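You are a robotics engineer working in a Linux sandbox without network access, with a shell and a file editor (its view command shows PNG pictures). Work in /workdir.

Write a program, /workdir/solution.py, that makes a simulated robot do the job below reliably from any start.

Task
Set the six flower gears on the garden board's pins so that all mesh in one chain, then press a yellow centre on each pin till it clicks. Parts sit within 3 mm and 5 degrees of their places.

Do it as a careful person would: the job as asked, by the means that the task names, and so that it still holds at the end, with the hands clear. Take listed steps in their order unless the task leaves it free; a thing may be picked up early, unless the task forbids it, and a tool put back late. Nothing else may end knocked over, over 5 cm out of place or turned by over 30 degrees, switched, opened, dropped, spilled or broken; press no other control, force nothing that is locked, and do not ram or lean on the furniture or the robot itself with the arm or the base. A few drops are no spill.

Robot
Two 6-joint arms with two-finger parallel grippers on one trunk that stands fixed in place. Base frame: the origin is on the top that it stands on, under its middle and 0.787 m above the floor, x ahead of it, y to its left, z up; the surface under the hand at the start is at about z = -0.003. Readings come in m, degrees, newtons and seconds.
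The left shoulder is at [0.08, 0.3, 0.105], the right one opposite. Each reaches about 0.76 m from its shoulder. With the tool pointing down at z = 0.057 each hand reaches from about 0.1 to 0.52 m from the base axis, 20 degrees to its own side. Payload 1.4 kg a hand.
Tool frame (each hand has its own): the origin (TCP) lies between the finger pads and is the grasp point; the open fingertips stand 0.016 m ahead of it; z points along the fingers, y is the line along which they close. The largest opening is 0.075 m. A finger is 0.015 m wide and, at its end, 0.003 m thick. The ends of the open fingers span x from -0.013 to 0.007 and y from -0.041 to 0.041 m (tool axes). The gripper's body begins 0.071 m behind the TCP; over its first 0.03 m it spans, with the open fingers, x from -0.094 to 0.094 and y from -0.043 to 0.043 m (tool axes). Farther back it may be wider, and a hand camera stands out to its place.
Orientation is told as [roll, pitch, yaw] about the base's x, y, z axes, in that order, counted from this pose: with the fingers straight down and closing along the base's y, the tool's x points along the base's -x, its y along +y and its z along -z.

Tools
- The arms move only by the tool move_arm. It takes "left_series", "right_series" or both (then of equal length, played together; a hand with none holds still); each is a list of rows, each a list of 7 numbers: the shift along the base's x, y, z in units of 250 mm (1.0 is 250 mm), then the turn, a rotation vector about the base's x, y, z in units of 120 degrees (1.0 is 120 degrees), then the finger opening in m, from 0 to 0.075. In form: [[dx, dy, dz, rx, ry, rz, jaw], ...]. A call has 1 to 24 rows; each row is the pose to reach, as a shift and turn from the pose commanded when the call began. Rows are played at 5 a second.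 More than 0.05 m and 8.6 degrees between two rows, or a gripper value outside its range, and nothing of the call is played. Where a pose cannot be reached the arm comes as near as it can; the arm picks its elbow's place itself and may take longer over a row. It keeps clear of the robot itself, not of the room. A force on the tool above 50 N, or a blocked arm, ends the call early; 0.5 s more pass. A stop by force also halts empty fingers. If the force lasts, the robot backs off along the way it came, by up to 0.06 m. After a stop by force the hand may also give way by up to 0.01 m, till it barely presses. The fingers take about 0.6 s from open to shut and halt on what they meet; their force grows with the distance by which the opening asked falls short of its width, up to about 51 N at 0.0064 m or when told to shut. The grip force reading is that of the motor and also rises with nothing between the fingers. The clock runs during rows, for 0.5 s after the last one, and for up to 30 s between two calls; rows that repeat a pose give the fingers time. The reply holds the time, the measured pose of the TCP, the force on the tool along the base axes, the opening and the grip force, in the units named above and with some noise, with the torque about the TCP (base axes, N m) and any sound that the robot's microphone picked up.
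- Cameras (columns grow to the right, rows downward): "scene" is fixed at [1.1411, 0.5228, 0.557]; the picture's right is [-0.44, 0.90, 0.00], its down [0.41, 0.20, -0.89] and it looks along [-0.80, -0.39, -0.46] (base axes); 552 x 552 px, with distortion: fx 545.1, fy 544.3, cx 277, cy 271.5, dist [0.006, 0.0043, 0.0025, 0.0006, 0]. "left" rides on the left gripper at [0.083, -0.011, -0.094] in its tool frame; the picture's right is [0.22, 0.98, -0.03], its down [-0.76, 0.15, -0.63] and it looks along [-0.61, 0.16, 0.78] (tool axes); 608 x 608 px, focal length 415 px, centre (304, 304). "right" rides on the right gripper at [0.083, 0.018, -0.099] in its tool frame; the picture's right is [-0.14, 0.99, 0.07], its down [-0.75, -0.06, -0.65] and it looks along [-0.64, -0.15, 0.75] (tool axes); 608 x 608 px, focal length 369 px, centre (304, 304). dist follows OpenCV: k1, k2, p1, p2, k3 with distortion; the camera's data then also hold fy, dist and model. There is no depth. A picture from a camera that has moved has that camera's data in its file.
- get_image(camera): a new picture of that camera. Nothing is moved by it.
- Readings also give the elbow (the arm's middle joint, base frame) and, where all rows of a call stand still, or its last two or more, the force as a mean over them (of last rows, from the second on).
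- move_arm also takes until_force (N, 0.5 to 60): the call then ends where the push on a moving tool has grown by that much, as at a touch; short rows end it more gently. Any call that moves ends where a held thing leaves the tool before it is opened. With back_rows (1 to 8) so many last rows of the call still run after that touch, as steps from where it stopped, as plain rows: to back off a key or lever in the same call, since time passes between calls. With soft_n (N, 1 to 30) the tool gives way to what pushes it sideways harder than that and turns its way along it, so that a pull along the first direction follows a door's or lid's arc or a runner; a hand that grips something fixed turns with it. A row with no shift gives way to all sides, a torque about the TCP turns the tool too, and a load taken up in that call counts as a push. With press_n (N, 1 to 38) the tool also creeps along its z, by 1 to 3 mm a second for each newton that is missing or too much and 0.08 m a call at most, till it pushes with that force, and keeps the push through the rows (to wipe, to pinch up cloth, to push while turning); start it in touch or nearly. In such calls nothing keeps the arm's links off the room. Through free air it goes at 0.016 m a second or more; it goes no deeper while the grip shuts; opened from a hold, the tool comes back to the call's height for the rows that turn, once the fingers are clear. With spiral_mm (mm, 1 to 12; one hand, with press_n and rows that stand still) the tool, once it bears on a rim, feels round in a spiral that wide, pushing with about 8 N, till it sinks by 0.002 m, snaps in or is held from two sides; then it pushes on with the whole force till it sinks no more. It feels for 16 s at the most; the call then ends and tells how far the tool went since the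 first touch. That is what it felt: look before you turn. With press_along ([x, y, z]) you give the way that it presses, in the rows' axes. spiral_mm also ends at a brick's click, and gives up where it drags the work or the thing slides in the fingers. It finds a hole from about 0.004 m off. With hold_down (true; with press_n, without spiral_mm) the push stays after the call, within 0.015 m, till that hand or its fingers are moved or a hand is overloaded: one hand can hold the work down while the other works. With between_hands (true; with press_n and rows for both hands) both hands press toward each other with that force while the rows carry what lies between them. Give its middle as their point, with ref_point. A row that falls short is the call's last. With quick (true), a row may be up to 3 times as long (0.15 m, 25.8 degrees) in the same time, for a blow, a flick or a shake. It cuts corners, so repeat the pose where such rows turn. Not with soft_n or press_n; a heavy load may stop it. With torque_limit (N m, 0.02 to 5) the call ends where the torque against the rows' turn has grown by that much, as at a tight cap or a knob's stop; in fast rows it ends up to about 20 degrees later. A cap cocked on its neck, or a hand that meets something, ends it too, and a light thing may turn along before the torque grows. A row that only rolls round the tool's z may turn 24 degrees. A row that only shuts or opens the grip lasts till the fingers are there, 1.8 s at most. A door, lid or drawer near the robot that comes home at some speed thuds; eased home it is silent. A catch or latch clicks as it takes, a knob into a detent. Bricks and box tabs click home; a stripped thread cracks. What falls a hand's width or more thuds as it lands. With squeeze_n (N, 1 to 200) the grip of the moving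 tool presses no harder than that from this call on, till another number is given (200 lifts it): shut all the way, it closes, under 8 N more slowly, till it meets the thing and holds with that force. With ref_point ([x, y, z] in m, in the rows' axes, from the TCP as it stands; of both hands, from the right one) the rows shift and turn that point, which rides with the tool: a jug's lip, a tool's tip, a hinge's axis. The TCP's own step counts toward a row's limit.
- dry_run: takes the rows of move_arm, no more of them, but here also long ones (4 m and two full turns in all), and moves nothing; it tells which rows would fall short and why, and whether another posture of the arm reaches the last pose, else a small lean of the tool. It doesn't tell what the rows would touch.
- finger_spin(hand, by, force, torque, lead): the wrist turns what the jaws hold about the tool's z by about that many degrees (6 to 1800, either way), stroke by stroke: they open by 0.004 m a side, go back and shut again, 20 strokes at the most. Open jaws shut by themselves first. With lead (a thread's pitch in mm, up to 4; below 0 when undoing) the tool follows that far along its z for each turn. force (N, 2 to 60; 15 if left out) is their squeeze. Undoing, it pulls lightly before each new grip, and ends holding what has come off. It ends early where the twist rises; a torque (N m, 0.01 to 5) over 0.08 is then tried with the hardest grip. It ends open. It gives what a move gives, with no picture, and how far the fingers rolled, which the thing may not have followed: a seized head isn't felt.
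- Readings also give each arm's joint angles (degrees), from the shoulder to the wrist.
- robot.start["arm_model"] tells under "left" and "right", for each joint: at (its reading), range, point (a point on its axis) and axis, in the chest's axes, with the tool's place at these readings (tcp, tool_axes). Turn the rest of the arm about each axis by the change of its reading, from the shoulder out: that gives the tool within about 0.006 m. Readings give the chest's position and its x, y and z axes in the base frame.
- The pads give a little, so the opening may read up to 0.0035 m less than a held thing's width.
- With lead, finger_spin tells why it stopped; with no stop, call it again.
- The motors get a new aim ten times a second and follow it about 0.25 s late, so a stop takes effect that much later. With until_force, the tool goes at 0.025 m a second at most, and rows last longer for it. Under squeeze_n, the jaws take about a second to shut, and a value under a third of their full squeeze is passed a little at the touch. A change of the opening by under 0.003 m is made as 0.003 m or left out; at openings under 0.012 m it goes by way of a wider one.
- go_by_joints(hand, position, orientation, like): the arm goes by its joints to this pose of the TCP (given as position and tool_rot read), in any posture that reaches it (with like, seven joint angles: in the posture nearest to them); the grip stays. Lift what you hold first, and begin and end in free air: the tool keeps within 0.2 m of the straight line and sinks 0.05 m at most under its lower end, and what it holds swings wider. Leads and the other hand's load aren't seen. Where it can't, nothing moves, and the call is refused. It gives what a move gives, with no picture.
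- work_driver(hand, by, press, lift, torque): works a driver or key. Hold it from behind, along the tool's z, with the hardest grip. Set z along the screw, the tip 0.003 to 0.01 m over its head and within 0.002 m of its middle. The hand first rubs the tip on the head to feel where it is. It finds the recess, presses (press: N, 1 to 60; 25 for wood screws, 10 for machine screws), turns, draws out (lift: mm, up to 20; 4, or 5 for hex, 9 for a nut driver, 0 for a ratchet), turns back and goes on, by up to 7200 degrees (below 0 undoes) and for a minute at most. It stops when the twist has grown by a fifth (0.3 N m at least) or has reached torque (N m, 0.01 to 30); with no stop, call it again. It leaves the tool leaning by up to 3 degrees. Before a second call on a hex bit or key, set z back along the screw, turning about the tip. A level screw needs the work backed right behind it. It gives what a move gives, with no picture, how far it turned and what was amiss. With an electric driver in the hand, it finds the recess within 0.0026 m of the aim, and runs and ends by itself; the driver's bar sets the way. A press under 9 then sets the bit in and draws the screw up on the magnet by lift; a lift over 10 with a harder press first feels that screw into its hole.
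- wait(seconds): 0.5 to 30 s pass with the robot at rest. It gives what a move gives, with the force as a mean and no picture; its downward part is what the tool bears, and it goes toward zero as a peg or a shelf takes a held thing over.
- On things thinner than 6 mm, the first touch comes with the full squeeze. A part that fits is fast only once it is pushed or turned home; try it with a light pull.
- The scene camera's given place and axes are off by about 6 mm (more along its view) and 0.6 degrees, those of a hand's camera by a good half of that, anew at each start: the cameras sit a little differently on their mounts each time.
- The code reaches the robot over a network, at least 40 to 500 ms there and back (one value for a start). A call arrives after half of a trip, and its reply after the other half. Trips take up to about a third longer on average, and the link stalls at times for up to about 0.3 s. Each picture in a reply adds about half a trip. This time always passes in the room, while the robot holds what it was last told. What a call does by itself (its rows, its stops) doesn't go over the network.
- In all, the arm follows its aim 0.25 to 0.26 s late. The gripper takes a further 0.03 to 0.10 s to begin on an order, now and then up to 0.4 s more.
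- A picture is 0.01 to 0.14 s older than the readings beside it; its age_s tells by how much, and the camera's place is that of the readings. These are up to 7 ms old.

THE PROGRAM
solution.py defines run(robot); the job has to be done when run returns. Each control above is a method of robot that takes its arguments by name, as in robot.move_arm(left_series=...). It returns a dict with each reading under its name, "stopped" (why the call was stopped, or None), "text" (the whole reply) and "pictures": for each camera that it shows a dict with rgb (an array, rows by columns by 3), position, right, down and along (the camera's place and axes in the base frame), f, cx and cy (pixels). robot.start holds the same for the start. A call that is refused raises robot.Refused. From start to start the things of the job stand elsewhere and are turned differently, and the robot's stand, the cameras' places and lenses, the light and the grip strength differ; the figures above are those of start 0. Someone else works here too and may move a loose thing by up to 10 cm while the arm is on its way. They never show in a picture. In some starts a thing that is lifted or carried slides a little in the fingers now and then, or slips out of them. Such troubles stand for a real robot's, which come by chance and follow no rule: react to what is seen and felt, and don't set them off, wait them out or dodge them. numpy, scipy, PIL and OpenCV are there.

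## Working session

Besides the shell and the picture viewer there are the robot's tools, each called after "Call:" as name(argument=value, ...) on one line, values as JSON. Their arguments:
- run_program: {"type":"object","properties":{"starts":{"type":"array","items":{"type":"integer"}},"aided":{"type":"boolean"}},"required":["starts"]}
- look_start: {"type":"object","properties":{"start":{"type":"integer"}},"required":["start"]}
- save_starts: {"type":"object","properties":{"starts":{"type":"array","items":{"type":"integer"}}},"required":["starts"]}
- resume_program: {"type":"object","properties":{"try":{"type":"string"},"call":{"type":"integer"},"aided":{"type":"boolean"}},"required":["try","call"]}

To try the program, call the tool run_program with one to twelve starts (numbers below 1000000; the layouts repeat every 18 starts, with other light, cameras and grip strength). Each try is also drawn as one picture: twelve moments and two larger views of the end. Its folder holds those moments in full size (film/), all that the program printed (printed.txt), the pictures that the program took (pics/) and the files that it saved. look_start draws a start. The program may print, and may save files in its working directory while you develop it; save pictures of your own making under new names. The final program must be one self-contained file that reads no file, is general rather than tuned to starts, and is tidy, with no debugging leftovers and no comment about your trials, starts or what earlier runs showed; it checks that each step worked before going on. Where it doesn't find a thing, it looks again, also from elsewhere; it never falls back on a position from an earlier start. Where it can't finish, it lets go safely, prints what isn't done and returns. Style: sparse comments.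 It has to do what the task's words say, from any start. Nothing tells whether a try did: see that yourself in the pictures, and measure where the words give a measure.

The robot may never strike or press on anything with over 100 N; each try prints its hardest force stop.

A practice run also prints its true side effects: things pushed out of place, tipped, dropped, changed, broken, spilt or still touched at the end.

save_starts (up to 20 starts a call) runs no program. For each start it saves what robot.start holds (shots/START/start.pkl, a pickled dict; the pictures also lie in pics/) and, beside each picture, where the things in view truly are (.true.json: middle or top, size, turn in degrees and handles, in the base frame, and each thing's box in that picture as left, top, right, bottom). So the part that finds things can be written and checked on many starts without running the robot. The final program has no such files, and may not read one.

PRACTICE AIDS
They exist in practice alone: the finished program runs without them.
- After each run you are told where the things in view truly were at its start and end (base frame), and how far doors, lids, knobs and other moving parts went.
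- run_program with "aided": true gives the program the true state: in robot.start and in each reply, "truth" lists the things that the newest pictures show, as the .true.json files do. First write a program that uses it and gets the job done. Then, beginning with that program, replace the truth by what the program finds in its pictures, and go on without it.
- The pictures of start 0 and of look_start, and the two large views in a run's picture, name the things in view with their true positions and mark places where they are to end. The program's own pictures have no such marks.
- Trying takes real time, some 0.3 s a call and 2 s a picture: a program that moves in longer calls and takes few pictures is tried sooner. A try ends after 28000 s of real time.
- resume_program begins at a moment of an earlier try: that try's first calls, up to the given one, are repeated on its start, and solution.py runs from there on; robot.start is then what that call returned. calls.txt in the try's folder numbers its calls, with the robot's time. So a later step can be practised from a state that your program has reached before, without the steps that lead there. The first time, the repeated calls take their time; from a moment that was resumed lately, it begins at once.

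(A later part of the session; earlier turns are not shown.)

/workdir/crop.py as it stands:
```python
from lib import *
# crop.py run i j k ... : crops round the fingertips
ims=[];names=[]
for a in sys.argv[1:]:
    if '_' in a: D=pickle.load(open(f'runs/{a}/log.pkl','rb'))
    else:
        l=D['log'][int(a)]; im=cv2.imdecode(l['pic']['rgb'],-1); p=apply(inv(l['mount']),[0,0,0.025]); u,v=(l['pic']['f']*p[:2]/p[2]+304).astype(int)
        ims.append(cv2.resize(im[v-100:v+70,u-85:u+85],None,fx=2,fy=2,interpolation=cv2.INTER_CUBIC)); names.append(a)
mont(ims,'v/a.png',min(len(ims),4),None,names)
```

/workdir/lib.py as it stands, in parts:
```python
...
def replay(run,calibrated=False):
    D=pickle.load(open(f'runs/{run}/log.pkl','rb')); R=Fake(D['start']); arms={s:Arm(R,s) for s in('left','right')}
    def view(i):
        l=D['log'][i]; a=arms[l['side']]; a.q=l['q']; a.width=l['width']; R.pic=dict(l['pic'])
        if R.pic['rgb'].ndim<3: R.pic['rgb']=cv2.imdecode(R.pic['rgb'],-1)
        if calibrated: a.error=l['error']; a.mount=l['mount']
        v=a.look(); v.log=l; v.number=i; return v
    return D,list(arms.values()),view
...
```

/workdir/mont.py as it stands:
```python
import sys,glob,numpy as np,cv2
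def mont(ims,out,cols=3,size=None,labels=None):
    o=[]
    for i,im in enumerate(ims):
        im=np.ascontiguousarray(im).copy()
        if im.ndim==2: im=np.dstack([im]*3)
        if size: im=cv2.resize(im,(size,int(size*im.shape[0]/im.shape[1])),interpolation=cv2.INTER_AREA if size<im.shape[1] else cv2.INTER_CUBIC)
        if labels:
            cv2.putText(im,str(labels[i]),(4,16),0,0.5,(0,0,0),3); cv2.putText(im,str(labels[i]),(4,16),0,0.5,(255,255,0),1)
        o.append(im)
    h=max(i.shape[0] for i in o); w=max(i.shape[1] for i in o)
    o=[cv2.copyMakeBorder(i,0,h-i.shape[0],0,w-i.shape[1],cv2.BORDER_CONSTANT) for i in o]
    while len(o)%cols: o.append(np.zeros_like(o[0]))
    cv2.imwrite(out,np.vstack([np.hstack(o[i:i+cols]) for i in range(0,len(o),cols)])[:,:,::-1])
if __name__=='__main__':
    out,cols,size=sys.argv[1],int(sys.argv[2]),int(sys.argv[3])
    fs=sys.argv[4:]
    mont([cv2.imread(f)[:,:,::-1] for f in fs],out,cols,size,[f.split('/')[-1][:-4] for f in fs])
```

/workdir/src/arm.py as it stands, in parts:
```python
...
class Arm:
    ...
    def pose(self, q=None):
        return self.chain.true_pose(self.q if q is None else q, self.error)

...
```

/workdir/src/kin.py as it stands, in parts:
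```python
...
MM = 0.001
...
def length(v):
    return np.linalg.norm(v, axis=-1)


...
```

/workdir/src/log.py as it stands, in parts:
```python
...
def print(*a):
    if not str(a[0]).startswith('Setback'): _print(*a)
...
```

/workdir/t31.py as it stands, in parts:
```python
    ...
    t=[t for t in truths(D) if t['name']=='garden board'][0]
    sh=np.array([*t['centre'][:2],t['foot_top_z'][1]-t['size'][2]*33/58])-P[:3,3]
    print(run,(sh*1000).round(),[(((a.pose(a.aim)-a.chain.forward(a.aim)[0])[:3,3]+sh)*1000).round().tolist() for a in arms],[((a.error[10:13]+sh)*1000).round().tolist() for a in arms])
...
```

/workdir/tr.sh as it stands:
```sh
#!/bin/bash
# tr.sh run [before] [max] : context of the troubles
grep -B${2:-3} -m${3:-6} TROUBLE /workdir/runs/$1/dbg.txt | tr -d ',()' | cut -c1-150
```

Call:
run_program(starts=[3,6,7,8,9,11,12,14], aided=true)

```text
start 3: the program ran to its end; ended at 655 s after 395 calls; force stops 0; side effects: none; picture: runs/020_start3/film.png
truly, at the start (base frame, m): garden board middle [0.39, 0.228, 0.021], turned 8.0 degrees; red flower gear middle [0.381, 0.547, 0.014], turned 162.0 degrees; blue flower gear middle [0.28, 0.513, 0.008], turned 87.0 degrees; orange flower gear middle [0.409, -0.225, 0.008], turned -15.0 degrees; white flower gear middle [0.373, 0.442, 0.008], turned -32.0 degrees; pink flower gear middle [0.405, -0.1, 0.008], turned -73.0 degrees; purple flower gear middle [0.289, -0.222, 0.008], turned 96.0 degrees; flower centre middle [0.454, 0.412, 0.006], turned -58.0 degrees; flower centre middle [0.285, 0.405, 0.006], turned 54.0 degrees; flower centre middle [0.306, 0.447, 0.006], turned -17.0 degrees; flower centre middle [0.327, -0.121, 0.006], turned 106.0 degrees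; flower centre middle [0.328, -0.013, 0.002], turned -95.0 degrees; flower centre middle [0.289, -0.162, 0.006], turned 62.0 degrees; activity tray middle [0.333, 0.475, -0.001], turned -81.0 degrees; seeds tin middle [0.074, 0.496, 0.051], turned 172.0 degrees; activity tray middle [0.343, -0.169, -0.001], turned -89.0 degrees
truly, at the end (base frame, m): garden board middle [0.39, 0.228, 0.021], turned 8.0 degrees; red flower gear middle [0.294, 0.243, 0.033], turned 136.0 degrees; blue flower gear middle [0.346, 0.211, 0.027], turned 78.0 degrees; orange flower gear middle [0.38, 0.251, 0.027], turned 40.0 degrees; white flower gear middle [0.418, 0.223, 0.027], turned -39.0 degrees; pink flower gear middle [0.451, 0.252, 0.027], turned -61.0 degrees; purple flower gear middle [0.491, 0.21, 0.027], turned 157.0 degrees; flower centre middle [0.38, 0.251, 0.046], turned -49.0 degrees; flower centre middle [0.346, 0.211, 0.046], turned 16.0 degrees; flower centre middle [0.294, 0.244, 0.046], turned -69.0 degrees; flower centre middle [0.418, 0.222, 0.046], turned 161.0 degrees; flower centre middle [0.451, 0.253, 0.046], turned -26.0 degrees; flower centre middle [0.491, 0.209, 0.046], turned 117.0 degrees; activity tray middle [0.333, 0.475, -0.001], turned -81.0 degrees; seeds tin middle [0.074, 0.496, 0.051], turned 172.0 degrees; purple pyjama top middle [0.525, -0.499, -0.004], its own corners (two of the hem, then the upper outer ends) [[0.249, -0.341, -0.005], [0.283, -0.705, -0.003], [0.677, -0.76, -0.003], [0.625, -0.214, -0.003]], the middle of its top edge [0.748, -0.478, -0.005], 100% lying open

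start 6: the program ran to its end; ended at 855 s after 502 calls; force stops 0; side effects: none; picture: runs/020_start6/film.png
truly, at the start (base frame, m): garden board middle [0.46, -0.055, 0.02], turned -177.0 degrees; red flower gear middle [0.414, 0.358, 0.018], turned -151.0 degrees; blue flower gear middle [0.395, -0.314, 0.006], turned -11.0 degrees; orange flower gear middle [0.394, -0.421, 0.006], turned -20.0 degrees; white flower gear middle [0.479, 0.242, 0.012], turned -146.0 degrees; pink flower gear middle [0.277, 0.311, 0.006], turned -111.0 degrees; purple flower gear middle [0.289, -0.41, 0.006], turned 91.0 degrees; flower centre middle [0.331, 0.228, 0.004], turned 130.0 degrees; flower centre middle [0.294, 0.176, 0.004], turned 137.0 degrees; flower centre middle [0.298, 0.215, 0.004], turned -73.0 degrees; flower centre middle [0.327, -0.321, 0.004], turned -32.0 degrees; flower centre middle [0.467, -0.33, -0.001], turned 145.0 degrees; flower centre middle [0.272, -0.321, 0.004], turned -51.0 degrees; activity tray middle [0.357, 0.278, -0.003], turned -69.0 degrees; activity tray middle [0.339, -0.367, -0.003], turned -94.0 degrees; folded pyjama top middle [0.62, 0.132, -0.181]
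truly, at the end (base frame, m): garden board middle [0.46, -0.055, 0.02], turned -177.0 degrees; red flower gear middle [0.564, -0.081, 0.034], turned 153.0 degrees; blue flower gear middle [0.51, -0.041, 0.027], turned 37.0 degrees; orange flower gear middle [0.469, -0.081, 0.027], turned 7.0 degrees; white flower gear middle [0.43, -0.046, 0.027], turned 132.0 degrees; pink flower gear middle [0.39, -0.076, 0.027], turned 179.0 degrees; purple flower gear middle [0.351, -0.025, 0.027], turned 151.0 degrees; flower centre middle [0.524, 0.203, -0.001], turned 128.0 degrees; flower centre middle [0.351, -0.025, 0.048], turned 65.0 degrees; flower centre middle [0.43, -0.046, 0.048], turned -119.0 degrees; flower centre middle [0.391, -0.077, 0.048], turned 1.0 degrees; flower centre middle [0.469, -0.081, 0.048], turned 178.0 degrees; flower centre middle [0.51, -0.04, 0.048], turned -3.0 degrees; activity tray middle [0.339, -0.367, -0.003], turned -93.0 degrees; activity tray middle [0.358, 0.278, -0.003], turned -69.0 degrees; purple pyjama top middle [0.484, -0.718, -0.007], its own corners (two of the hem, then the upper outer ends) [[0.227, -0.532, -0.008], [0.222, -0.896, -0.007], [0.607, -0.994, -0.007], [0.615, -0.445, -0.007]], the middle of its top edge [0.708, -0.721, -0.008], 100% lying open
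The yellow centre has slipped out of the fingers.
The yellow centre has slipped out of the fingers.
The yellow centre has slipped out of the fingers.
Not done: 1 of the centres are not on their pins.

start 7: the program ran to its end; ended at 571 s after 364 calls; force stops 0; side effects: none; picture: runs/020_start7/film.png
truly, at the start (base frame, m): garden board middle [0.386, 0.062, 0.026], turned 7.0 degrees; red flower gear middle [0.303, 0.47, 0.019], turned -71.0 degrees; blue flower gear middle [0.381, -0.143, 0.013], turned 81.0 degrees; orange flower gear middle [0.416, -0.217, 0.013], turned 10.0 degrees; white flower gear middle [0.315, 0.344, 0.013], turned 12.0 degrees; pink flower gear middle [0.185, 0.432, 0.013], turned -68.0 degrees; purple flower gear middle [0.301, -0.292, 0.013], turned -62.0 degrees; flower centre middle [0.168, 0.37, 0.011], turned -179.0 degrees; flower centre middle [0.265, 0.325, 0.011], turned 119.0 degrees; flower centre middle [0.192, 0.34, 0.011], turned 11.0 degrees; flower centre middle [0.338, -0.208, 0.011], turned -28.0 degrees; flower centre middle [0.325, -0.143, 0.011], turned 149.0 degrees; flower centre middle [0.266, -0.199, 0.011], turned -46.0 degrees; activity tray middle [0.345, -0.233, 0.004], turned -81.0 degrees; seeds tin middle [0.559, 0.398, 0.055], turned 20.0 degrees; activity tray middle [0.254, 0.412, 0.004], turned -82.0 degrees
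truly, at the end (base frame, m): garden board middle [0.386, 0.062, 0.026], turned 7.0 degrees; red flower gear middle [0.292, 0.08, 0.038], turned 162.0 degrees; blue flower gear middle [0.342, 0.046, 0.032], turned 104.0 degrees; orange flower gear middle [0.376, 0.084, 0.032], turned 18.0 degrees; white flower gear middle [0.414, 0.056, 0.032], turned 40.0 degrees; pink flower gear middle [0.446, 0.085, 0.032], turned 173.0 degrees; purple flower gear middle [0.486, 0.041, 0.032], turned -30.0 degrees; flower centre middle [0.414, 0.055, 0.05], turned -169.0 degrees; flower centre middle [0.377, 0.084, 0.05], turned 80.0 degrees; flower centre middle [0.447, 0.085, 0.05], turned -87.0 degrees; flower centre middle [0.342, 0.046, 0.05], turned 8.0 degrees; flower centre middle [0.291, 0.079, 0.05], turned 124.0 degrees; flower centre middle [0.486, 0.041, 0.05], turned -16.0 degrees; activity tray middle [0.254, 0.412, 0.004], turned -82.0 degrees; model tower middle [0.499, 0.544, 0.083], turned -9.0 degrees; activity tray middle [0.345, -0.233, 0.004], turned -81.0 degrees

start 8: the program ran to its end; ended at 603 s after 335 calls; force stops 0; side effects: none; picture: runs/020_start8/film.png
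truly, at the start (base frame, m): garden board middle [0.457, 0.129, 0.025], turned 173.0 degrees; red flower gear middle [0.594, 0.526, 0.019], turned -140.0 degrees; blue flower gear middle [0.471, -0.135, 0.012], turned 23.0 degrees; orange flower gear middle [0.428, -0.244, 0.012], turned -25.0 degrees; white flower gear middle [0.576, 0.432, 0.012], turned 131.0 degrees; pink flower gear middle [0.45, 0.533, 0.012], turned -178.0 degrees; purple flower gear middle [0.307, -0.22, 0.012], turned 86.0 degrees; flower centre middle [0.494, 0.387, 0.011], turned 28.0 degrees; flower centre middle [0.531, 0.362, 0.011], turned -38.0 degrees; flower centre middle [0.474, 0.433, 0.011], turned 155.0 degrees; flower centre middle [0.414, -0.127, 0.011], turned -43.0 degrees; flower centre middle [0.406, -0.072, 0.011], turned 38.0 degrees; flower centre middle [0.317, -0.16, 0.011], turned -140.0 degrees; activity tray middle [0.37, -0.175, 0.004], turned -99.0 degrees; activity tray middle [0.511, 0.458, 0.004], turned -99.0 degrees; shampoo bottle middle [0.224, 0.122, 0.083], turned -28.0 degrees
truly, at the end (base frame, m): garden board middle [0.457, 0.129, 0.025], turned 173.0 degrees; red flower gear middle [0.548, 0.089, 0.037], turned 175.0 degrees; blue flower gear middle [0.504, 0.135, 0.031], turned 85.0 degrees; orange flower gear middle [0.461, 0.104, 0.031], turned 39.0 degrees; white flower gear middle [0.431, 0.142, 0.031], turned 150.0 degrees; pink flower gear middle [0.39, 0.121, 0.031], turned 120.0 degrees; purple flower gear middle [0.362, 0.174, 0.031], turned 130.0 degrees; flower centre middle [0.505, 0.135, 0.05], turned -10.0 degrees; flower centre middle [0.362, 0.174, 0.05], turned -76.0 degrees; flower centre middle [0.431, 0.142, 0.05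], turned 87.0 degrees; flower centre middle [0.39, 0.12, 0.05], turned -22.0 degrees; flower centre middle [0.548, 0.089, 0.05], turned 108.0 degrees; flower centre middle [0.461, 0.104, 0.05], turned -99.0 degrees; purple pyjama top middle [0.436, -0.559, 0.0], its own corners (two of the hem, then the upper outer ends) [[0.216, -0.331, -0.001], [0.147, -0.69, 0.0], [0.509, -0.853, 0.0], [0.613, -0.314, 0.0]], the middle of its top edge [0.656, -0.602, -0.001], 100% lying open; paint bottle middle [0.274, 0.682, 0.073], turned -171.0 degrees; activity tray middle [0.511, 0.459, 0.004], turned -99.0 degrees

start 9: the program ran to its end; ended at 588 s after 367 calls; force stops 0; side effects: none; picture: runs/020_start9/film.png
truly, at the start (base frame, m): garden board middle [0.432, 0.104, 0.027], turned -11.0 degrees; red flower gear middle [0.445, 0.47, 0.02], turned 163.0 degrees; blue flower gear middle [0.311, 0.542, 0.013], turned -59.0 degrees; orange flower gear middle [0.386, -0.223, 0.013], turned -27.0 degrees; white flower gear middle [0.416, 0.363, 0.013], turned -122.0 degrees; pink flower gear middle [0.412, -0.108, 0.013], turned -125.0 degrees; purple flower gear middle [0.293, -0.188, 0.013], turned 150.0 degrees; flower centre middle [0.348, 0.428, 0.011], turned -37.0 degrees; flower centre middle [0.273, 0.409, 0.011], turned 53.0 degrees; flower centre middle [0.269, 0.473, 0.011], turned 30.0 degrees; flower centre middle [0.304, -0.127, 0.011], turned -168.0 degrees; flower centre middle [0.345, -0.149, 0.011], turned 140.0 degrees; flower centre middle [0.334, -0.086, 0.011], turned -123.0 degrees; activity tray middle [0.336, -0.158, 0.004], turned -101.0 degrees; activity tray middle [0.366, 0.461, 0.004], turned -104.0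 degrees; purple pyjama top middle [0.456, -0.54, 0.0], its own corners (two of the hem, then the upper outer ends) [[0.202, -0.35, -0.001], [0.191, -0.714, 0.0], [0.574, -0.818, 0.0], [0.591, -0.269, 0.0]], the middle of its top edge [0.68, -0.547, -0.001], 100% lying open
truly, at the end (base frame, m): garden board middle [0.432, 0.104, 0.027], turned -11.0 degrees; red flower gear middle [0.342, 0.152, 0.04], turned 126.0 degrees; blue flower gear middle [0.383, 0.102, 0.033], turned -100.0 degrees; orange flower gear middle [0.43, 0.13, 0.033], turned 34.0 degrees; white flower gear middle [0.458, 0.088, 0.033], turned -124.0 degrees; pink flower gear middle [0.501, 0.107, 0.033], turned -98.0 degrees; purple flower gear middle [0.526, 0.05, 0.033], turned -156.0 degrees; flower centre middle [0.43, 0.13, 0.053], turned -78.0 degrees; flower centre middle [0.342, 0.153, 0.053], turned -4.0 degrees; flower centre middle [0.501, 0.107, 0.053], turned 19.0 degrees; flower centre middle [0.383, 0.102, 0.053], turned -135.0 degrees; flower centre middle [0.526, 0.05, 0.053], turned 171.0 degrees; flower centre middle [0.458, 0.088, 0.053], turned -94.0 degrees; activity tray middle [0.366, 0.461, 0.004], turned -104.0 degrees; seeds tin middle [0.15, 0.57, 0.054], turned 67.0 degrees; purple pyjama top middle [0.456, -0.54, 0.0], its own corners (two of the hem, then the upper outer ends) [[0.202, -0.35, -0.001], [0.191, -0.714, 0.0], [0.574, -0.818, 0.0], [0.591, -0.269, 0.0]], the middle of its top edge [0.68, -0.547, -0.001], 100% lying open

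start 11: the program ran to its end; ended at 543 s after 352 calls; force stops 0; side effects: none; picture: runs/020_start11/film.png
truly, at the start (base frame, m): garden board middle [0.44, -0.002, 0.024], turned -150.0 degrees; red flower gear middle [0.397, 0.347, 0.018], turned -179.0 degrees; blue flower gear middle [0.501, -0.197, 0.019], turned -76.0 degrees; orange flower gear middle [0.473, -0.37, 0.012], turned -10.0 degrees; white flower gear middle [0.393, 0.235, 0.012], turned -21.0 degrees; pink flower gear middle [0.243, 0.371, 0.012], turned 159.0 degrees; purple flower gear middle [0.355, -0.378, 0.012], turned 101.0 degrees; flower centre middle [0.261, 0.255, 0.01], turned 9.0 degrees; flower centre middle [0.471, 0.161, 0.004], turned -78.0 degrees; flower centre middle [0.32, 0.454, 0.004], turned -93.0 degrees; flower centre middle [0.409, -0.265, 0.01], turned 2.0 degrees; flower centre middle [0.396, -0.221, 0.01], turned 101.0 degrees; flower centre middle [0.339, -0.218, 0.01], turned -15.0 degrees; activity tray middle [0.403, -0.32, 0.003], turned -84.0 degrees; activity tray middle [0.334, 0.302, 0.003], turned -84.0 degrees; paint bottle middle [0.589, -0.12, 0.072], turned 107.0 degrees
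truly, at the end (base frame, m): garden board middle [0.44, -0.002, 0.024], turned -150.0 degrees; red flower gear middle [0.542, 0.022, 0.036], turned 124.0 degrees; blue flower gear middle [0.476, 0.033, 0.03], turned -63.0 degrees; orange flower gear middle [0.459, -0.02, 0.03], turned 20.0 degrees; white flower gear middle [0.41, -0.007, 0.03], turned -90.0 degrees; pink flower gear middle [0.39, -0.05, 0.03], turned 63.0 degrees; purple flower gear middle [0.332, -0.023, 0.03], turned 163.0 degrees; flower centre middle [0.477, 0.033, 0.049], turned -19.0 degrees; flower centre middle [0.459, -0.02, 0.049], turned -93.0 degrees; flower centre middle [0.542, 0.022, 0.049], turned -153.0 degrees; flower centre middle [0.41, -0.007, 0.049], turned 70.0 degrees; shampoo bottle middle [0.134, -0.477, 0.082], turned -130.0 degrees; activity tray middle [0.334, 0.302, 0.003], turned -84.0 degrees; activity tray middle [0.402, -0.319, 0.003], turned -84.0 degrees; purple pyjama top middle [0.571, -0.665, -0.001], its own corners (two of the hem, then the upper outer ends) [[0.292, -0.512, -0.002], [0.333, -0.875, 0.0], [0.727, -0.924, -0.001], [0.667, -0.378, -0.001]], the middle of its top edge [0.793, -0.64, -0.002], 100% lying open

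start 12: the program ran to its end; ended at 532 s after 323 calls; force stops 0; side effects: none; picture: runs/020_start12/film.png
truly, at the start (base frame, m): garden board middle [0.265, 0.125, 0.02], turned -85.0 degrees; red flower gear middle [0.312, 0.499, 0.013], turned -100.0 degrees; blue flower gear middle [0.334, -0.15, 0.007], turned 165.0 degrees; orange flower gear middle [0.36, -0.26, 0.007], turned -8.0 degrees; white flower gear middle [0.337, 0.349, 0.011], turned 72.0 degrees; pink flower gear middle [0.182, 0.496, 0.007], turned 52.0 degrees; purple flower gear middle [0.247, -0.27, 0.007], turned 103.0 degrees; flower centre middle [0.381, 0.598, 0.0], turned -144.0 degrees; flower centre middle [0.225, 0.448, 0.005], turned -19.0 degrees; flower centre middle [0.252, 0.347, 0.005], turned -91.0 degrees; flower centre middle [0.263, -0.162, 0.005], turned -102.0 degrees; flower centre middle [0.387, -0.04, 0.0], turned 26.0 degrees; flower centre middle [0.242, -0.062, 0.0], turned 2.0 degrees; activity tray middle [0.292, -0.214, -0.002], turned -82.0 degrees; activity tray middle [0.255, 0.44, -0.002], turned -85.0 degrees; purple pyjama top middle [0.439, -0.56, -0.006], its own corners (two of the hem, then the upper outer ends) [[0.167, -0.396, -0.007], [0.192, -0.76, -0.005], [0.584, -0.825, -0.006], [0.547, -0.278, -0.006]], the middle of its top edge [0.662, -0.545, -0.007], 100% lying open
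truly, at the end (base frame, m): garden board middle [0.265, 0.125, 0.02], turned -85.0 degrees; red flower gear middle [0.287, 0.223, 0.032], turned -173.0 degrees; blue flower gear middle [0.25, 0.171, 0.026], turned -175.0 degrees; orange flower gear middle [0.289, 0.134, 0.026], turned 52.0 degrees; white flower gear middle [0.258, 0.098, 0.026], turned 23.0 degrees; pink flower gear middle [0.288, 0.061, 0.026], turned -6.0 degrees; purple flower gear middle [0.24, 0.023, 0.026], turned 153.0 degrees; flower centre middle [0.287, 0.062, 0.045], turned 128.0 degrees; flower centre middle [0.25, 0.171, 0.045], turned -90.0 degrees; flower centre middle [0.289, 0.134, 0.045], turned 153.0 degrees; flower centre middle [0.24, 0.023, 0.045], turned -82.0 degrees; flower centre middle [0.287, 0.223, 0.045], turned 62.0 degrees; flower centre middle [0.257, 0.097, 0.045], turned 24.0 degrees; activity tray middle [0.255, 0.44, -0.002], turned -85.0 degrees; purple pyjama top middle [0.439, -0.56, -0.006], its own corners (two of the hem, then the upper outer ends) [[0.167, -0.396, -0.007], [0.192, -0.76, -0.005], [0.584, -0.825, -0.006], [0.547, -0.278, -0.006]], the middle of its top edge [0.662, -0.545, -0.007], 100% lying open; shampoo bottle middle [0.524, 0.58, 0.077], turned 160.0 degrees

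start 14: the program ran to its end; ended at 728 s after 372 calls; force stops 0; side effects: none; picture: runs/020_start14/film.png
truly, at the start (base frame, m): garden board middle [0.479, 0.185, 0.028], turned 161.0 degrees; red flower gear middle [0.557, 0.56, 0.021], turned 172.0 degrees; blue flower gear middle [0.427, 0.587, 0.014], turned -107.0 degrees; orange flower gear middle [0.356, -0.212, 0.014], turned -42.0 degrees; white flower gear middle [0.526, 0.442, 0.014], turned 8.0 degrees; pink flower gear middle [0.405, -0.107, 0.014], turned -38.0 degrees; purple flower gear middle [0.253, -0.156, 0.014], turned 69.0 degrees; flower centre middle [0.583, 0.647, 0.007], turned -117.0 degrees; flower centre middle [0.504, 0.601, 0.012], turned 39.0 degrees; flower centre middle [0.491, 0.475, 0.012], turned -38.0 degrees; flower centre middle [0.371, 0.031, 0.007], turned 114.0 degrees; flower centre middle [0.305, -0.047, 0.012], turned 67.0 degrees; flower centre middle [0.318, 0.044, 0.007], turned 94.0 degrees; activity tray middle [0.323, -0.133, 0.004], turned -116.0 degrees; purple pyjama top middle [0.369, -0.499, 0.001], its own corners (two of the hem, then the upper outer ends) [[0.164, -0.257, 0.0], [0.072, -0.61, 0.002], [0.422, -0.797, 0.001], [0.562, -0.266, 0.001]], the middle of its top edge [0.586, -0.556, 0.0], 100% lying open; activity tray middle [0.502, 0.513, 0.004], turned -109.0 degrees
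truly, at the end (base frame, m): garden board middle [0.479, 0.185, 0.028], turned 161.0 degrees; red flower gear middle [0.558, 0.127, 0.042], turned 126.0 degrees; blue flower gear middle [0.526, 0.18, 0.035], turned -157.0 degrees; orange flower gear middle [0.478, 0.16, 0.035], turned -23.0 degrees; white flower gear middle [0.457, 0.204, 0.035], turned -16.0 degrees; pink flower gear middle [0.414, 0.191, 0.035], turned -44.0 degrees; purple flower gear middle [0.398, 0.249, 0.035], turned 133.0 degrees; flower centre middle [0.413, 0.191, 0.055], turned -166.0 degrees; flower centre middle [0.478, 0.16, 0.055], turned -9.0 degrees; flower centre middle [0.526, 0.181, 0.055], turned -72.0 degrees; flower centre middle [0.397, 0.249, 0.055], turned 141.0 degrees; flower centre middle [0.558, 0.127, 0.055], turned 65.0 degrees; flower centre middle [0.457, 0.203, 0.055], turned 72.0 degrees; purple pyjama top middle [0.369, -0.499, 0.001], its own corners (two of the hem, then the upper outer ends) [[0.164, -0.257, 0.0], [0.072, -0.61, 0.002], [0.422, -0.797, 0.001], [0.562, -0.266, 0.001]], the middle of its top edge [0.586, -0.556, 0.0], 100% lying open; activity tray middle [0.502, 0.513, 0.004], turned -109.0 degrees; activity tray middle [0.323, -0.134, 0.004], turned -115.0 degrees
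```

```bash
cd /workdir && for s in 3 6 7 8 9 11 12 14; do echo "== $s"; grep TROUBLE runs/020_start$s/dbg.txt | cut -c1-150; done; ./tr.sh 020_start6 6 20 | tail -75
```

```text
== 3
270 452 TROUBLE the yellow centre didn't click
284 477 TROUBLE the yellow centre didn't click
298 499 TROUBLE the yellow centre didn't click
312 522 TROUBLE the yellow centre didn't click
== 6
132 221 TROUBLE the white gear needs another grip
206 328 TROUBLE the red gear isn't where it was
291 464 TROUBLE the yellow centre doesn't go down its pin
297 477 TROUBLE the yellow centre needs another grip
354 571 TROUBLE the left hand was stopped: stopped in row 7 (left hand): the held thing left the tool; the commanded pose is now the measured one
396 643 TROUBLE the left hand was stopped: stopped in row 7 (left hand): the held thing left the tool; the commanded pose is now the measured one
445 728 TROUBLE the left hand was stopped: stopped in row 9 (left hand): the held thing left the tool; the commanded pose is now the measured one
455 750 TROUBLE the yellow centre isn't where it was
463 770 TROUBLE the yellow centre isn't where it was
481 804 TROUBLE the yellow centre needs another grip
484 809 TROUBLE the yellow centre isn't where it was
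492 829 TROUBLE the yellow centre isn't where it was
500 850 TROUBLE the yellow centre isn't where it was
== 7
216 336 TROUBLE the yellow centre needs another grip
229 355 TROUBLE the yellow centre needs another grip
== 8
== 9
275 443 TROUBLE the yellow centre doesn't go down its pin
281 455 TROUBLE the yellow centre needs another grip
== 11
217 335 TROUBLE something beside the yellow centre is in the fingers' way
225 348 TROUBLE something beside the yellow centre is in the fingers' way
328 494 TROUBLE no hand can bring the yellow centre to its pin
== 12
296 481 TROUBLE no hand can bring the yellow centre to its pin
== 14
242 472 TROUBLE the yellow centre missed its pin
275 535 TROUBLE the yellow centre missed its pin
291 566 TROUBLE the yellow centre didn't click
128 213 grip 50 0.81 [-2.9 -0.2 -0.4] -0.19 1.1 22.1
132 221 TROUBLE the white gear needs another grip
--
201 315 board 6 6 [0.07 0.08 0.08] [0.3 0.3 -0.0] 0.2 [[-0.3 0.3 0.6] -0.0]
201 315 SEATED 76 [-0.4 -0.3 0.4] -0.1 0.2
201 315 plan red gear 'left' 45 0 3 91
204 324 see 77 0.46 [1.5 0.3 2.7] 10.0 6.3 []
204 324 see 77 0.54 [-0.1 0.2 3.0] 10.3 6.0 []
206 328 see 78 0.23 [-11.6 -5.2 1.0] 11.3 5.1 []
206 328 TROUBLE the red gear isn't where it was
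--
289 462 grip 106 0.83 [0.3 0.0 -0.4] 0.06 0.9 20.6
289 462 board 6 6 [0.13 0.04 0.12] [0.9 0.1 0.2] 0.2 [[0.2 0.1 0.1] 0.0 [-0.3 -0.2 0.4] -0.0]
289 462 OFF [-0.2 -0.6 20.5] 0.0 0.5 [-0.5 0.9 -0.5]
291 464 grip 107 0.68 [5.9 -0.6 -7.2] -0.54 6.4 20.6
291 464 board 5 5 [0.18 0.04 0.14] [0.2 -0.1 0.4] 0.3 [[-0.1 -0.1 0.5] 0.1 [-0.3 -0.1 0.4] 0.1]
291 464 OFF [-6.3 -0.3 6.0] 0.0 6.7 [1.7 -0.8 4.7]
291 464 TROUBLE the yellow centre doesn't go down its pin
297 477 TROUBLE the yellow centre needs another grip
--
345 557 see 122 0.91 [0.1 0.1 -1.1] 5.9 1.2 [np.int64135]
345 557 plan yellow centre 'left' 30 45 10 43
347 562 see 123 0.91 [-0.4 1.2 0.8] 6.7 0.8 []
349 565 see 124 0.85 [1.2 1.7 -0.8] 5.9 1.3 []
351 568 width 20.6 21.953 [-0.4 -0.6 -0.3]
353 570 grip 125 0.89 [-0.7 0.1 0.5] 0.08 0.6 20.6
354 571 TROUBLE the left hand was stopped: stopped in row 7 left hand: the held thing left the tool; the commanded pose is now the measured one
--
387 627 found yellow centre [0.93]
387 627 plan yellow centre 'left' 45 0 8 58
389 634 see 136 0.77 [5.0 6.2 -4.0] -0.3 2.5 []
391 636 see 137 0.68 [1.3 -0.5 -0.3] -0.6 1.4 []
393 640 width 20.5 21.953 [-4.2 -0.8 1.2]
395 641 grip 138 0.9 [-0.4 0.2 -1.6] 0.23 2.4 20.5
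396 643 TROUBLE the left hand was stopped: stopped in row 7 left hand: the held thing left the tool; the commanded pose is now the measured one
--
435 707 plan yellow centre 'left' 45 0 6 62
437 716 see 154 0.55 [1.6 -0.5 0.3] 2.0 1.1 []
439 719 see 155 0.6 [-0.1 2.3 0.6] 2.6 0.6 []
441 722 width 20.3 21.953 [-2.6 -0.2 -1.1]
443 723 grip 156 0.44 [-1.6 0.5 3.7] 0.53 1.7 20.3
443 723 grip 156 0.67 [-8.3 2.6 11.6] 2.64 7.0 20.3
445 728 TROUBLE the left hand was stopped: stopped in row 9 left hand: the held thing left the tool; the commanded pose is now the measured one
453 742 found yellow centre [0.73]
453 742 plan yellow centre 'left' 45 0 5 66
455 750 see 159 0.5 [1.1 -6.2 1.9] 1.9 0.8 []
455 750 see 159 0.5 [0.9 -6.2 2.0] 2.0 0.9 []
455 750 TROUBLE the yellow centre isn't where it was
461 762 found yellow centre [0.76]
461 762 plan yellow centre 'left' 45 0 5 65
463 770 see 162 0.55 [2.4 -5.4 1.7] 2.0 2.0 []
463 770 see 162 0.54 [2.2 -5.3 1.7] 2.0 2.0 []
463 770 TROUBLE the yellow centre isn't where it was
--
469 782 plan yellow centre 'left' 45 0 6 62
471 789 see 165 0.58 [2.6 -4.7 0.6] 1.8 1.2 []
473 792 see 166 0.57 [-1.4 0.2 0.7] 2.5 2.0 []
475 794 width 20.6 21.953 [-2.9 1.4 -1.7]
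477 796 grip 167 0.52 [-2.6 0.0 4.5] 0.01 1.4 20.6
477 796 grip 167 0.6 [-9.4 1.0 11.9] 0.95 9.5 20.6
481 804 TROUBLE the yellow centre needs another grip
482 806 plan yellow centre 'left' 45 0 7 58
484 809 see 168 0.52 [-15.7 6.8 -0.1] 2.4 1.1 []
484 809 see 168 0.52 [-16.1 6.8 0.1] 2.5 0.8 []
484 809 TROUBLE the yellow centre isn't where it was
490 821 found yellow centre [0.74 0.33]
490 821 plan yellow centre 'left' 45 0 6 60
492 829 see 171 0.54 [2.2 -4.5 0.4] 2.0 1.2 []
492 829 see 171 0.55 [2.0 -4.5 0.5] 2.1 1.3 []
492 829 TROUBLE the yellow centre isn't where it was
498 841 found yellow centre [0.73]
498 841 plan yellow centre 'left' 45 0 5 63
500 850 see 174 0.55 [3.4 -5.7 0.8] 1.5 1.7 []
500 850 see 174 0.55 [3.7 -5.7 0.7] 1.3 1.6 []
500 850 TROUBLE the yellow centre isn't where it was
```

```bash
cd /workdir && ./tr.sh 020_start3 12 4 | grep -v board | head -44; grep -A12 '^312 522 TROUBLE' runs/020_start3/dbg.txt | grep -v board| tr -d ',()'; echo; ./tr.sh 020_start14 14 4 | grep -v board
```

```text
262 437 grip 99 0.71 [0.6 0.1 -0.6] 0.67 0.6 18.4
262 437 OFF [-0.7 -0.6 14.1] -0.1 0.9 [1.0 -0.1 -0.3]
264 439 grip 100 0.42 [1.5 -1.1 -0.3] -0.4 2.2 18.4
264 439 grip 100 0.47 [1.2 -1.1 -1.4] -0.4 14.6 18.4
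264 439 OFF [1.1 -0.4 0.6] -0.9 14.9 [3.2 0.3 2.0]
265 441 press 10 None [-1.3 -0.7 9.5]
266 443 press 18 None [-3.5 1.2 16.1]
267 445 press 26 None [-3.8 0.0 23.2]
268 446 press 34 None [-3.2 -0.4 30.0]
269 448 press 42 None [-3.9 0.7 34.1]
270 452 TROUBLE the yellow centre didn't click
--
274 459 OFF [3.4 -0.5 25.3] 0.2 0.5 [-1.1 1.4 -0.4]
276 462 grip 102 0.92 [-0.2 0.0 0.2] 0.51 0.2 18.4
276 462 OFF [-0.2 0.1 16.6] 0.0 0.2 [0.5 -0.6 0.3]
278 464 grip 103 0.8 [0.8 -0.0 -1.2] 0.51 0.5 18.4
278 464 OFF [0.6 0.5 2.7] 0.1 0.7 [-0.4 -0.5 2.0]
279 466 press 10 None [-0.9 -0.4 7.7]
280 468 press 18 None [-0.7 0.6 15.6]
281 469 press 26 None [-1.4 1.7 23.7]
282 471 press 34 None [-1.3 2.3 29.4]
283 473 press 42 None [-0.9 0.7 36.4]
284 477 TROUBLE the yellow centre didn't click
--
288 481 OFF [1.8 -3.3 24.5] 0.4 0.9 [-2.8 0.5 -0.4]
290 484 grip 105 0.9 [0.3 -0.1 -0.3] 0.53 0.3 18.4
290 484 OFF [-0.3 0.3 19.0] 0.1 0.6 [-0.7 0.8 0.3]
292 486 grip 106 0.8 [0.4 0.1 -0.7] 0.64 0.5 18.4
292 486 OFF [0.7 0.6 2.2] 0.1 0.7 [-0.1 -0.5 2.8]
293 488 press 10 None [-1.5 0.7 9.7]
294 490 press 18 None [0.2 0.9 15.4]
295 492 press 26 None [1.5 1.7 24.1]
296 494 press 34 None [-0.7 1.6 29.1]
297 495 press 42 None [-0.3 0.1 36.8]
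298 499 TROUBLE the yellow centre didn't click
--
302 504 OFF [2.9 -4.4 25.0] 0.0 0.3 [-1.9 0.3 -0.1]
304 506 grip 108 0.86 [0.2 -0.1 -0.1] 0.53 0.6 18.4
304 506 OFF [-0.9 0.7 19.7] -0.0 0.8 [0.1 -0.5 0.6]
306 509 grip 109 0.8 [0.4 0.1 -0.8] 0.64 0.8 18.4
306 509 OFF [0.7 0.6 1.7] 0.0 0.8 [-0.2 -0.6 4.8]
307 511 press 10 None [-0.4 0.3 9.6]
308 513 press 18 None [-0.2 -0.1 16.6]
309 514 press 26 None [-2.1 1.1 23.3]
312 522 TROUBLE the yellow centre didn't click
316 529 grip 110 0.91 [0.1 -0.3 0.2] 0.31 0.3 18.4
316 529 OFF [-4.9 2.2 24.9] -0.4 0.3 [-1.8 -0.3 -0.3]
318 532 grip 111 0.95 [0.3 0.1 -0.2] 0.43 0.8 18.4
318 532 OFF [0.5 0.1 19.8] -0.0 0.2 [0.2 -0.3 1.3]
320 534 grip 112 0.83 [-0.7 0.0 0.9] 0.47 0.6 18.4
320 534 OFF [0.8 0.5 0.6] -0.0 0.5 [1.4 -0.3 5.6]
321 536 press 10 None [-0.3 0.8 9.7]
322 538 press 18 None [-0.1 0.3 16.1]
323 540 press 26 snap [-1.1 -0.1 22.4]

236 459 grip 91 0.66 [-2.2 0.0 3.4] 0.13 3.9 19.2
236 459 OFF [1.8 3.8 24.8] 0.4 3.9 [0.1 0.3 1.7]
238 462 grip 92 0.59 [0.2 0.1 -0.2] 0.19 1.9 19.2
238 462 grip 92 0.5 [-1.1 0.9 1.1] 1.0 7.6 19.2
238 462 OFF [1.2 -0.4 20.1] -0.1 1.6 [-1.0 -0.3 0.4]
240 466 grip 93 0.63 [1.0 -0.1 -1.5] 0.05 1.1 19.2
240 466 grip 93 0.68 [1.5 0.0 -1.8] 0.2 2.9 19.2
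240 466 OFF [3.7 -1.2 10.8] -0.3 1.9 [-2.9 0.0 8.0]
242 472 grip 94 0.65 [0.5 0.2 -0.3] 0.24 2.0 19.2
242 472 OFF [11.3 5.0 10.8] 0.0 1.5 [0.4 -0.8 3.6]
242 472 TROUBLE the yellow centre missed its pin
--
267 518 OFF [-1.2 -1.9 29.3] -0.2 0.9 [0.2 -0.3 0.6]
269 522 grip 102 0.9 [-0.4 0.2 0.3] 0.26 0.9 18.6
269 522 OFF [1.9 0.2 18.5] -0.0 1.1 [0.3 -0.2 0.0]
271 525 grip 103 0.82 [0.2 0.1 -0.2] 0.34 0.2 18.6
271 525 OFF [0.1 0.7 16.0] 0.0 0.3 [0.6 -0.1 0.6]
273 528 grip 104 0.6 [0.9 -0.2 -1.0] 0.14 0.2 18.6
273 528 grip 104 0.67 [4.9 -1.7 -6.5] -1.36 12.2 18.6
273 528 OFF [-4.1 2.4 8.1] 0.6 12.7 [0.5 -0.9 1.8]
275 535 grip 105 0.82 [0.6 0.2 -0.5] -1.2 0.8 18.6
275 535 OFF [-4.7 2.6 8.6] 0.6 11.3 [1.1 0.0 3.6]
275 535 TROUBLE the yellow centre missed its pin
--
281 545 grip 107 0.88 [-0.9 0.1 1.3] -0.15 0.8 18.6
281 545 OFF [0.8 -2.1 10.8] -0.3 1.1 [0.7 -0.4 0.4]
283 548 grip 108 0.88 [-0.1 0.0 0.1] -0.11 0.9 18.6
283 548 OFF [-0.4 0.7 14.4] 0.1 1.1 [0.4 -0.8 0.1]
285 551 grip 109 0.87 [0.3 0.1 -0.2] -0.02 1.6 18.6
285 551 OFF [0.3 -0.3 4.4] -0.2 1.9 [0.7 1.0 1.2]
286 554 press 10 None [-0.1 0.1 10.0]
287 556 press 18 None [-0.5 1.3 16.0]
288 558 press 26 None [-0.3 0.2 23.2]
289 559 press 34 None [-0.3 1.6 28.9]
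290 561 press 42 None [-0.6 1.1 36.0]
291 566 TROUBLE the yellow centre didn't click
```

```bash
cd /workdir && python crop.py 020_start6 106 107 124 125 137 138 155 156 020_start3 91 92 95 96
```

```text
(no output)
```

View /workdir/v/a.png

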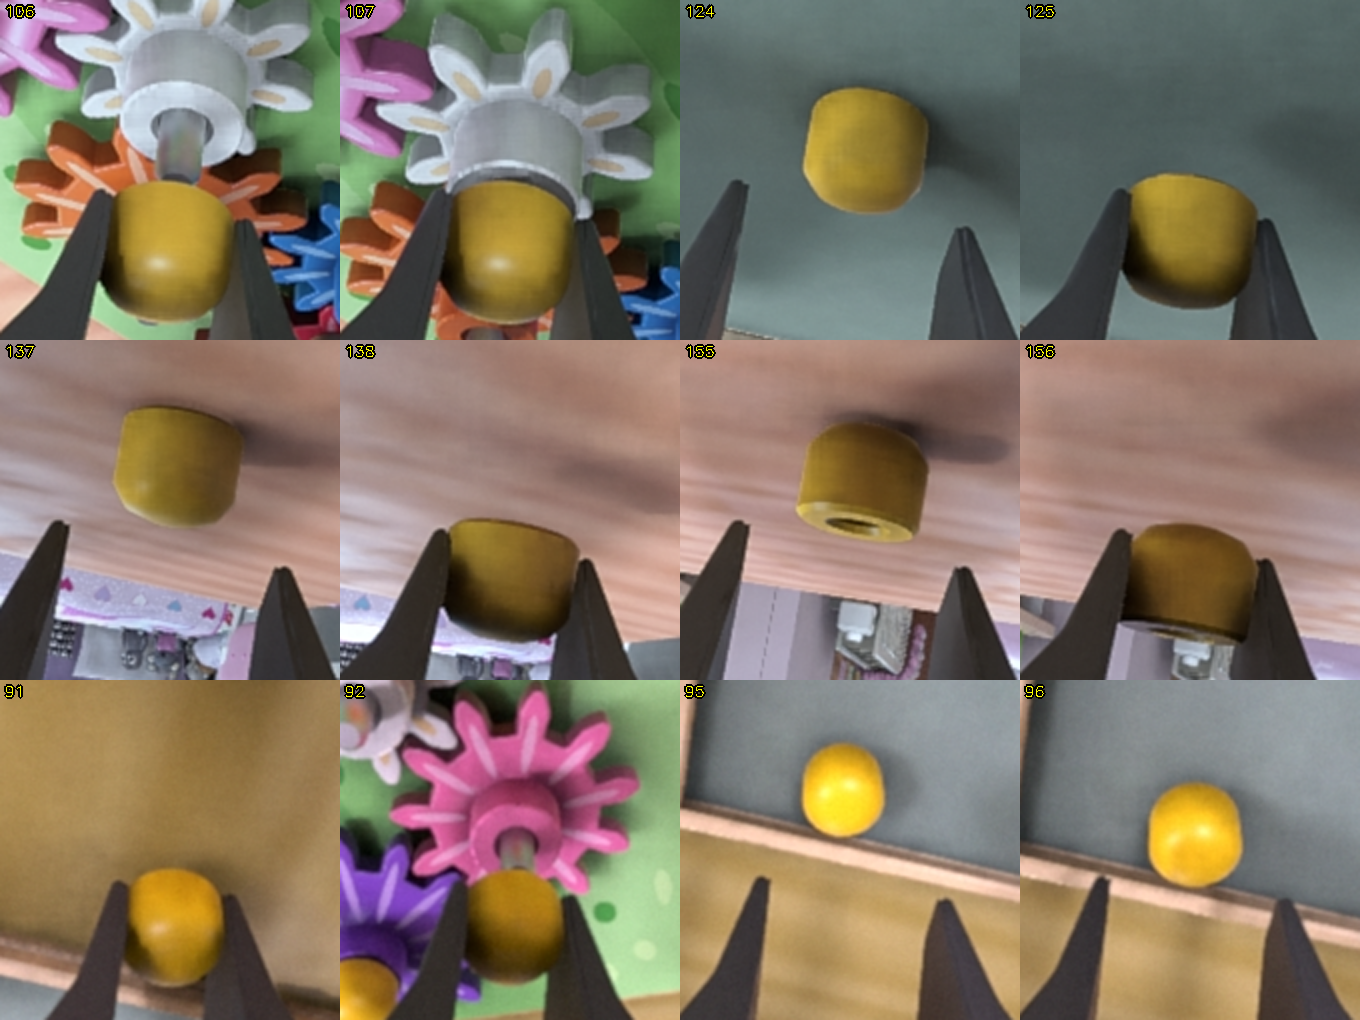

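```bash
cd /workdir && cat > t42.py <<'EOF'
from lib import *
r=sys.argv[1]; D,arms,view=replay(r,True); a,b=int(sys.argv[2]),int(sys.argv[3])
ev=[(l['call'],'V',i,l) for i,l in enumerate(D['log'])]+[(m['call'],'M',i,m) for i,m in enumerate(D['moves'])]
A={x.side:x for x in arms}
for s in A: A[s].error=[l for l in D['log'] if l['side']==s][-1]['error']
for c,k,i,l in sorted(ev,key=lambda e:e[0]):
    if a<=c<=b:
        T=A[l['side']].pose(l['q'])
        if k=='M': print(c,'M',l['tag'].split('/')[-2:],(T[:3,3]/MM).round(1),'z',T[:3,2].round(3),'aim',(A[l['side']].pose(l['aim'])[:3,3]/MM).round(0),l['load'][:3],l['reply'].get('heard') or '',l['reply'][l['side']+'_width'])
        else:
            t=[t for t in l['truth'] or [] if t['name']=='flower centre']; t=min(t,key=lambda t:length(np.array(t['centre'])-T[:3,3])) if t else {}
            print(c,'V',i,t.get('centre'),t.get('tilt'),t.get('foot_top_z'),'grip',None if l['grip'] is None else (l['grip'][:3,3]/MM).round(1))
EOF
python t42.py 020_start3 250 284; python t42.py 020_start3 318 326;  python crop.py 020_start3 97 99 100 101 103 109 111 112
```

```text
250 M ['withdraw', 'glide'] [447.  257.8  73.4] z [-0.03  0.01 -1.  ] aim [449. 257.  78.] [-0.9 -0.9 -0.7]  0.0324
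251 M ['go', 'travel'] [449.6 415.6  73.6] z [ 0.  0. -1.] aim [452. 417.  68.] [-0.1 -0.9 -0.2]  0.0324
252 V 95 [0.454, 0.412, 0.006] 0 [-0.002, 0.014] grip [-2.8  0.5 19.3]
253 M ['pick', 'settle'] [453.2 416.8  46.5] z [ 0.01  0.   -1.  ] aim [452. 416.  40.] [0.6 0.3 0.9]  0.0324
254 V 96 [0.454, 0.412, 0.006] 0 [-0.002, 0.014] grip [-2.8  0.5 19.3]
255 M ['pick', 'glide'] [452.9 416.8  18.9] z [ 0.01 -0.   -1.  ] aim [451. 417.  14.] [-0.2 -0.2  1.4]  0.0324
256 M ['pick', 'set_jaw'] [451.5 416.   17.3] z [-0. -0. -1.] aim [451. 417.  14.] [-1.6 -0.1  0.2]  0.0184
257 M ['pick', 'glide'] [449.7 415.8  36.6] z [-0.02 -0.01 -1.  ] aim [452. 418.  43.] [-0.1 -0.2  0.5]  0.0184
258 V 97 [0.453, 0.411, 0.025] 1 [0.017, 0.033] grip [-2.4  0.  18.1]
259 M ['go', 'travel'] [413.4 227.4  78.8] z [ 0.   -0.01 -1.  ] aim [413. 227.  81.] [1.1 0.1 0. ]  0.0184
260 V 98 [0.416, 0.224, 0.067] 0 [0.06, 0.075] grip [-3.1  0.2 20. ]
261 M ['lower', 'settle'] [411.8 226.4  73. ] z [ 0.01  0.   -1.  ] aim [412. 226.  74.] [ 1.  -0.1 -0.3]  0.0184
262 V 99 [0.414, 0.221, 0.062] 0 [0.054, 0.07] grip [-4.7  0.5 21.8]
263 M ['lower', 'glide'] [414.5 226.7  58.1] z [ 0.03  0.   -1.  ] aim [412. 226.  56.] [3.2 0.3 2. ]  0.0184
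264 V 100 [0.417, 0.222, 0.047] 2 [0.039, 0.055] grip [-4.1  0.7 21.2]
265 M ['click', 'press'] [418.8 227.5  56.8] z [-0.2   0.   -0.98] aim [429. 226.  31.] [-1.3 -0.7  9.5]  0.0184
266 M ['click', 'press'] [419.5 227.5  55.1] z [-0.21  0.   -0.98] aim [439. 226.  10.] [-3.5  1.2 16.1]  0.0184
267 M ['click', 'press'] [420.  227.8  53.5] z [-0.21  0.   -0.98] aim [449. 225. -12.] [-3.8  0.  23.2]  0.0184
268 M ['click', 'press'] [420.7 227.8  51.5] z [-0.21  0.   -0.98] aim [458. 225. -33.] [-3.2 -0.4 30. ]  0.0184
269 M ['click', 'press'] [418.9 228.4  45.3] z [-0.22  0.01 -0.98] aim [467. 225. -54.] [-3.9  0.7 34.1]  0.0184
270 M ['click', 'press'] [417.  227.5  57.2] z [-0.22 -0.01 -0.98] aim [416. 227.  55.] [ 2.2 -1.   3.5]  0.0184
271 M ['recover', 'set_jaw'] [417.  227.5  57.2] z [-0.22 -0.01 -0.98] aim [416. 227.  55.] [1.2 0.1 2.6]  0.0184
272 M ['withdraw', 'glide'] [415.4 227.6  73.3] z [-0.19 -0.01 -0.98] aim [417. 228.  81.] [ 0.5  0.6 -0.5]  0.0184
273 M ['go', 'travel'] [414.7 224.8  82.4] z [-0.07  0.21 -0.97] aim [418. 225.  81.] [-1.1  1.4 -0.4]  0.0184
274 V 101 [0.417, 0.219, 0.072] 8 [0.062, 0.081] grip [-2.9 -0.4 19.9]
275 M ['lower', 'settle'] [415.3 227.7  74.2] z [-0.07  0.22 -0.97] aim [415. 228.  72.] [ 0.5 -0.6  0.3]  0.0184
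276 V 102 [0.418, 0.223, 0.063] 9 [0.054, 0.072] grip [-4.3  0.5 19.2]
277 M ['lower', 'glide'] [415.7 226.6  58.6] z [-0.07  0.21 -0.98] aim [415. 228.  53.] [-0.4 -0.5  2. ]  0.0184
278 V 103 [0.418, 0.222, 0.048] 8 [0.039, 0.057] grip [-4.4  0.5 19.4]
279 M ['click', 'press'] [416.  224.   55.6] z [-0.07  0.2  -0.98] aim [415. 216.  30.] [-0.9 -0.4  7.7]  0.0184
280 M ['click', 'press'] [416.2 224.   53.8] z [-0.07  0.2  -0.98] aim [413. 208.  10.] [-0.7  0.6 15.6]  0.0184
281 M ['click', 'press'] [415.9 222.7  51.5] z [-0.07  0.2  -0.98] aim [410. 200. -10.] [-1.4  1.7 23.7]  0.0184
282 M ['click', 'press'] [414.5 223.9  48. ] z [-0.09  0.2  -0.98] aim [407. 192. -29.] [-1.3  2.3 29.4]  0.0184
283 M ['click', 'press'] [414.4 222.5  44.6] z [-0.09  0.2  -0.98] aim [403. 184. -47.] [-0.9  0.7 36.4]  0.0184
284 M ['click', 'press'] [415.3 226.2  56.5] z [-0.07  0.21 -0.97] aim [416. 226.  53.] [ 0.  -0.6  1.4]  0.0184
318 V 111 [0.38, 0.251, 0.065] 7 [0.056, 0.074] grip [-3.9  0.3 18.7]
319 M ['lower', 'glide'] [378.4 255.9  58.1] z [-0.19 -0.12 -0.97] aim [377. 256.  51.] [ 1.4 -0.3  5.6]  0.0184
320 V 112 [0.38, 0.251, 0.047] 6 [0.038, 0.056] grip [-3.7  0.4 18.5]
321 M ['click', 'press'] [379.3 256.3  56.1] z [-0.18 -0.11 -0.98] aim [389. 262.  35.] [-0.3  0.8  9.7]  0.0184
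322 M ['click', 'press'] [380.1 257.1  54.3] z [-0.18 -0.11 -0.98] aim [396. 266.  18.] [-0.1  0.3 16.1]  0.0184
323 M ['click', 'press'] [380.4 256.9  52.4] z [-0.18 -0.11 -0.98] aim [403. 271.   0.] [-1.1 -0.1 22.4] snap 0.0184
324 M ['click', 'press'] [378.1 256.3  56.4] z [-0.18 -0.12 -0.98] aim [379. 256.  55.] [0.9 0.  4.6]  0.0184
325 M ['release', 'set_jaw'] [378.  256.2  56.5] z [-0.18 -0.12 -0.98] aim [379. 256.  55.] [ 0.1 -0.1  0.7]  0.0324
326 M ['withdraw', 'glide'] [375.1 256.6  73.2] z [-0.2  -0.12 -0.97] aim [378. 256.  79.] [ 0.1 -0.6 -0.8]  0.0324
```

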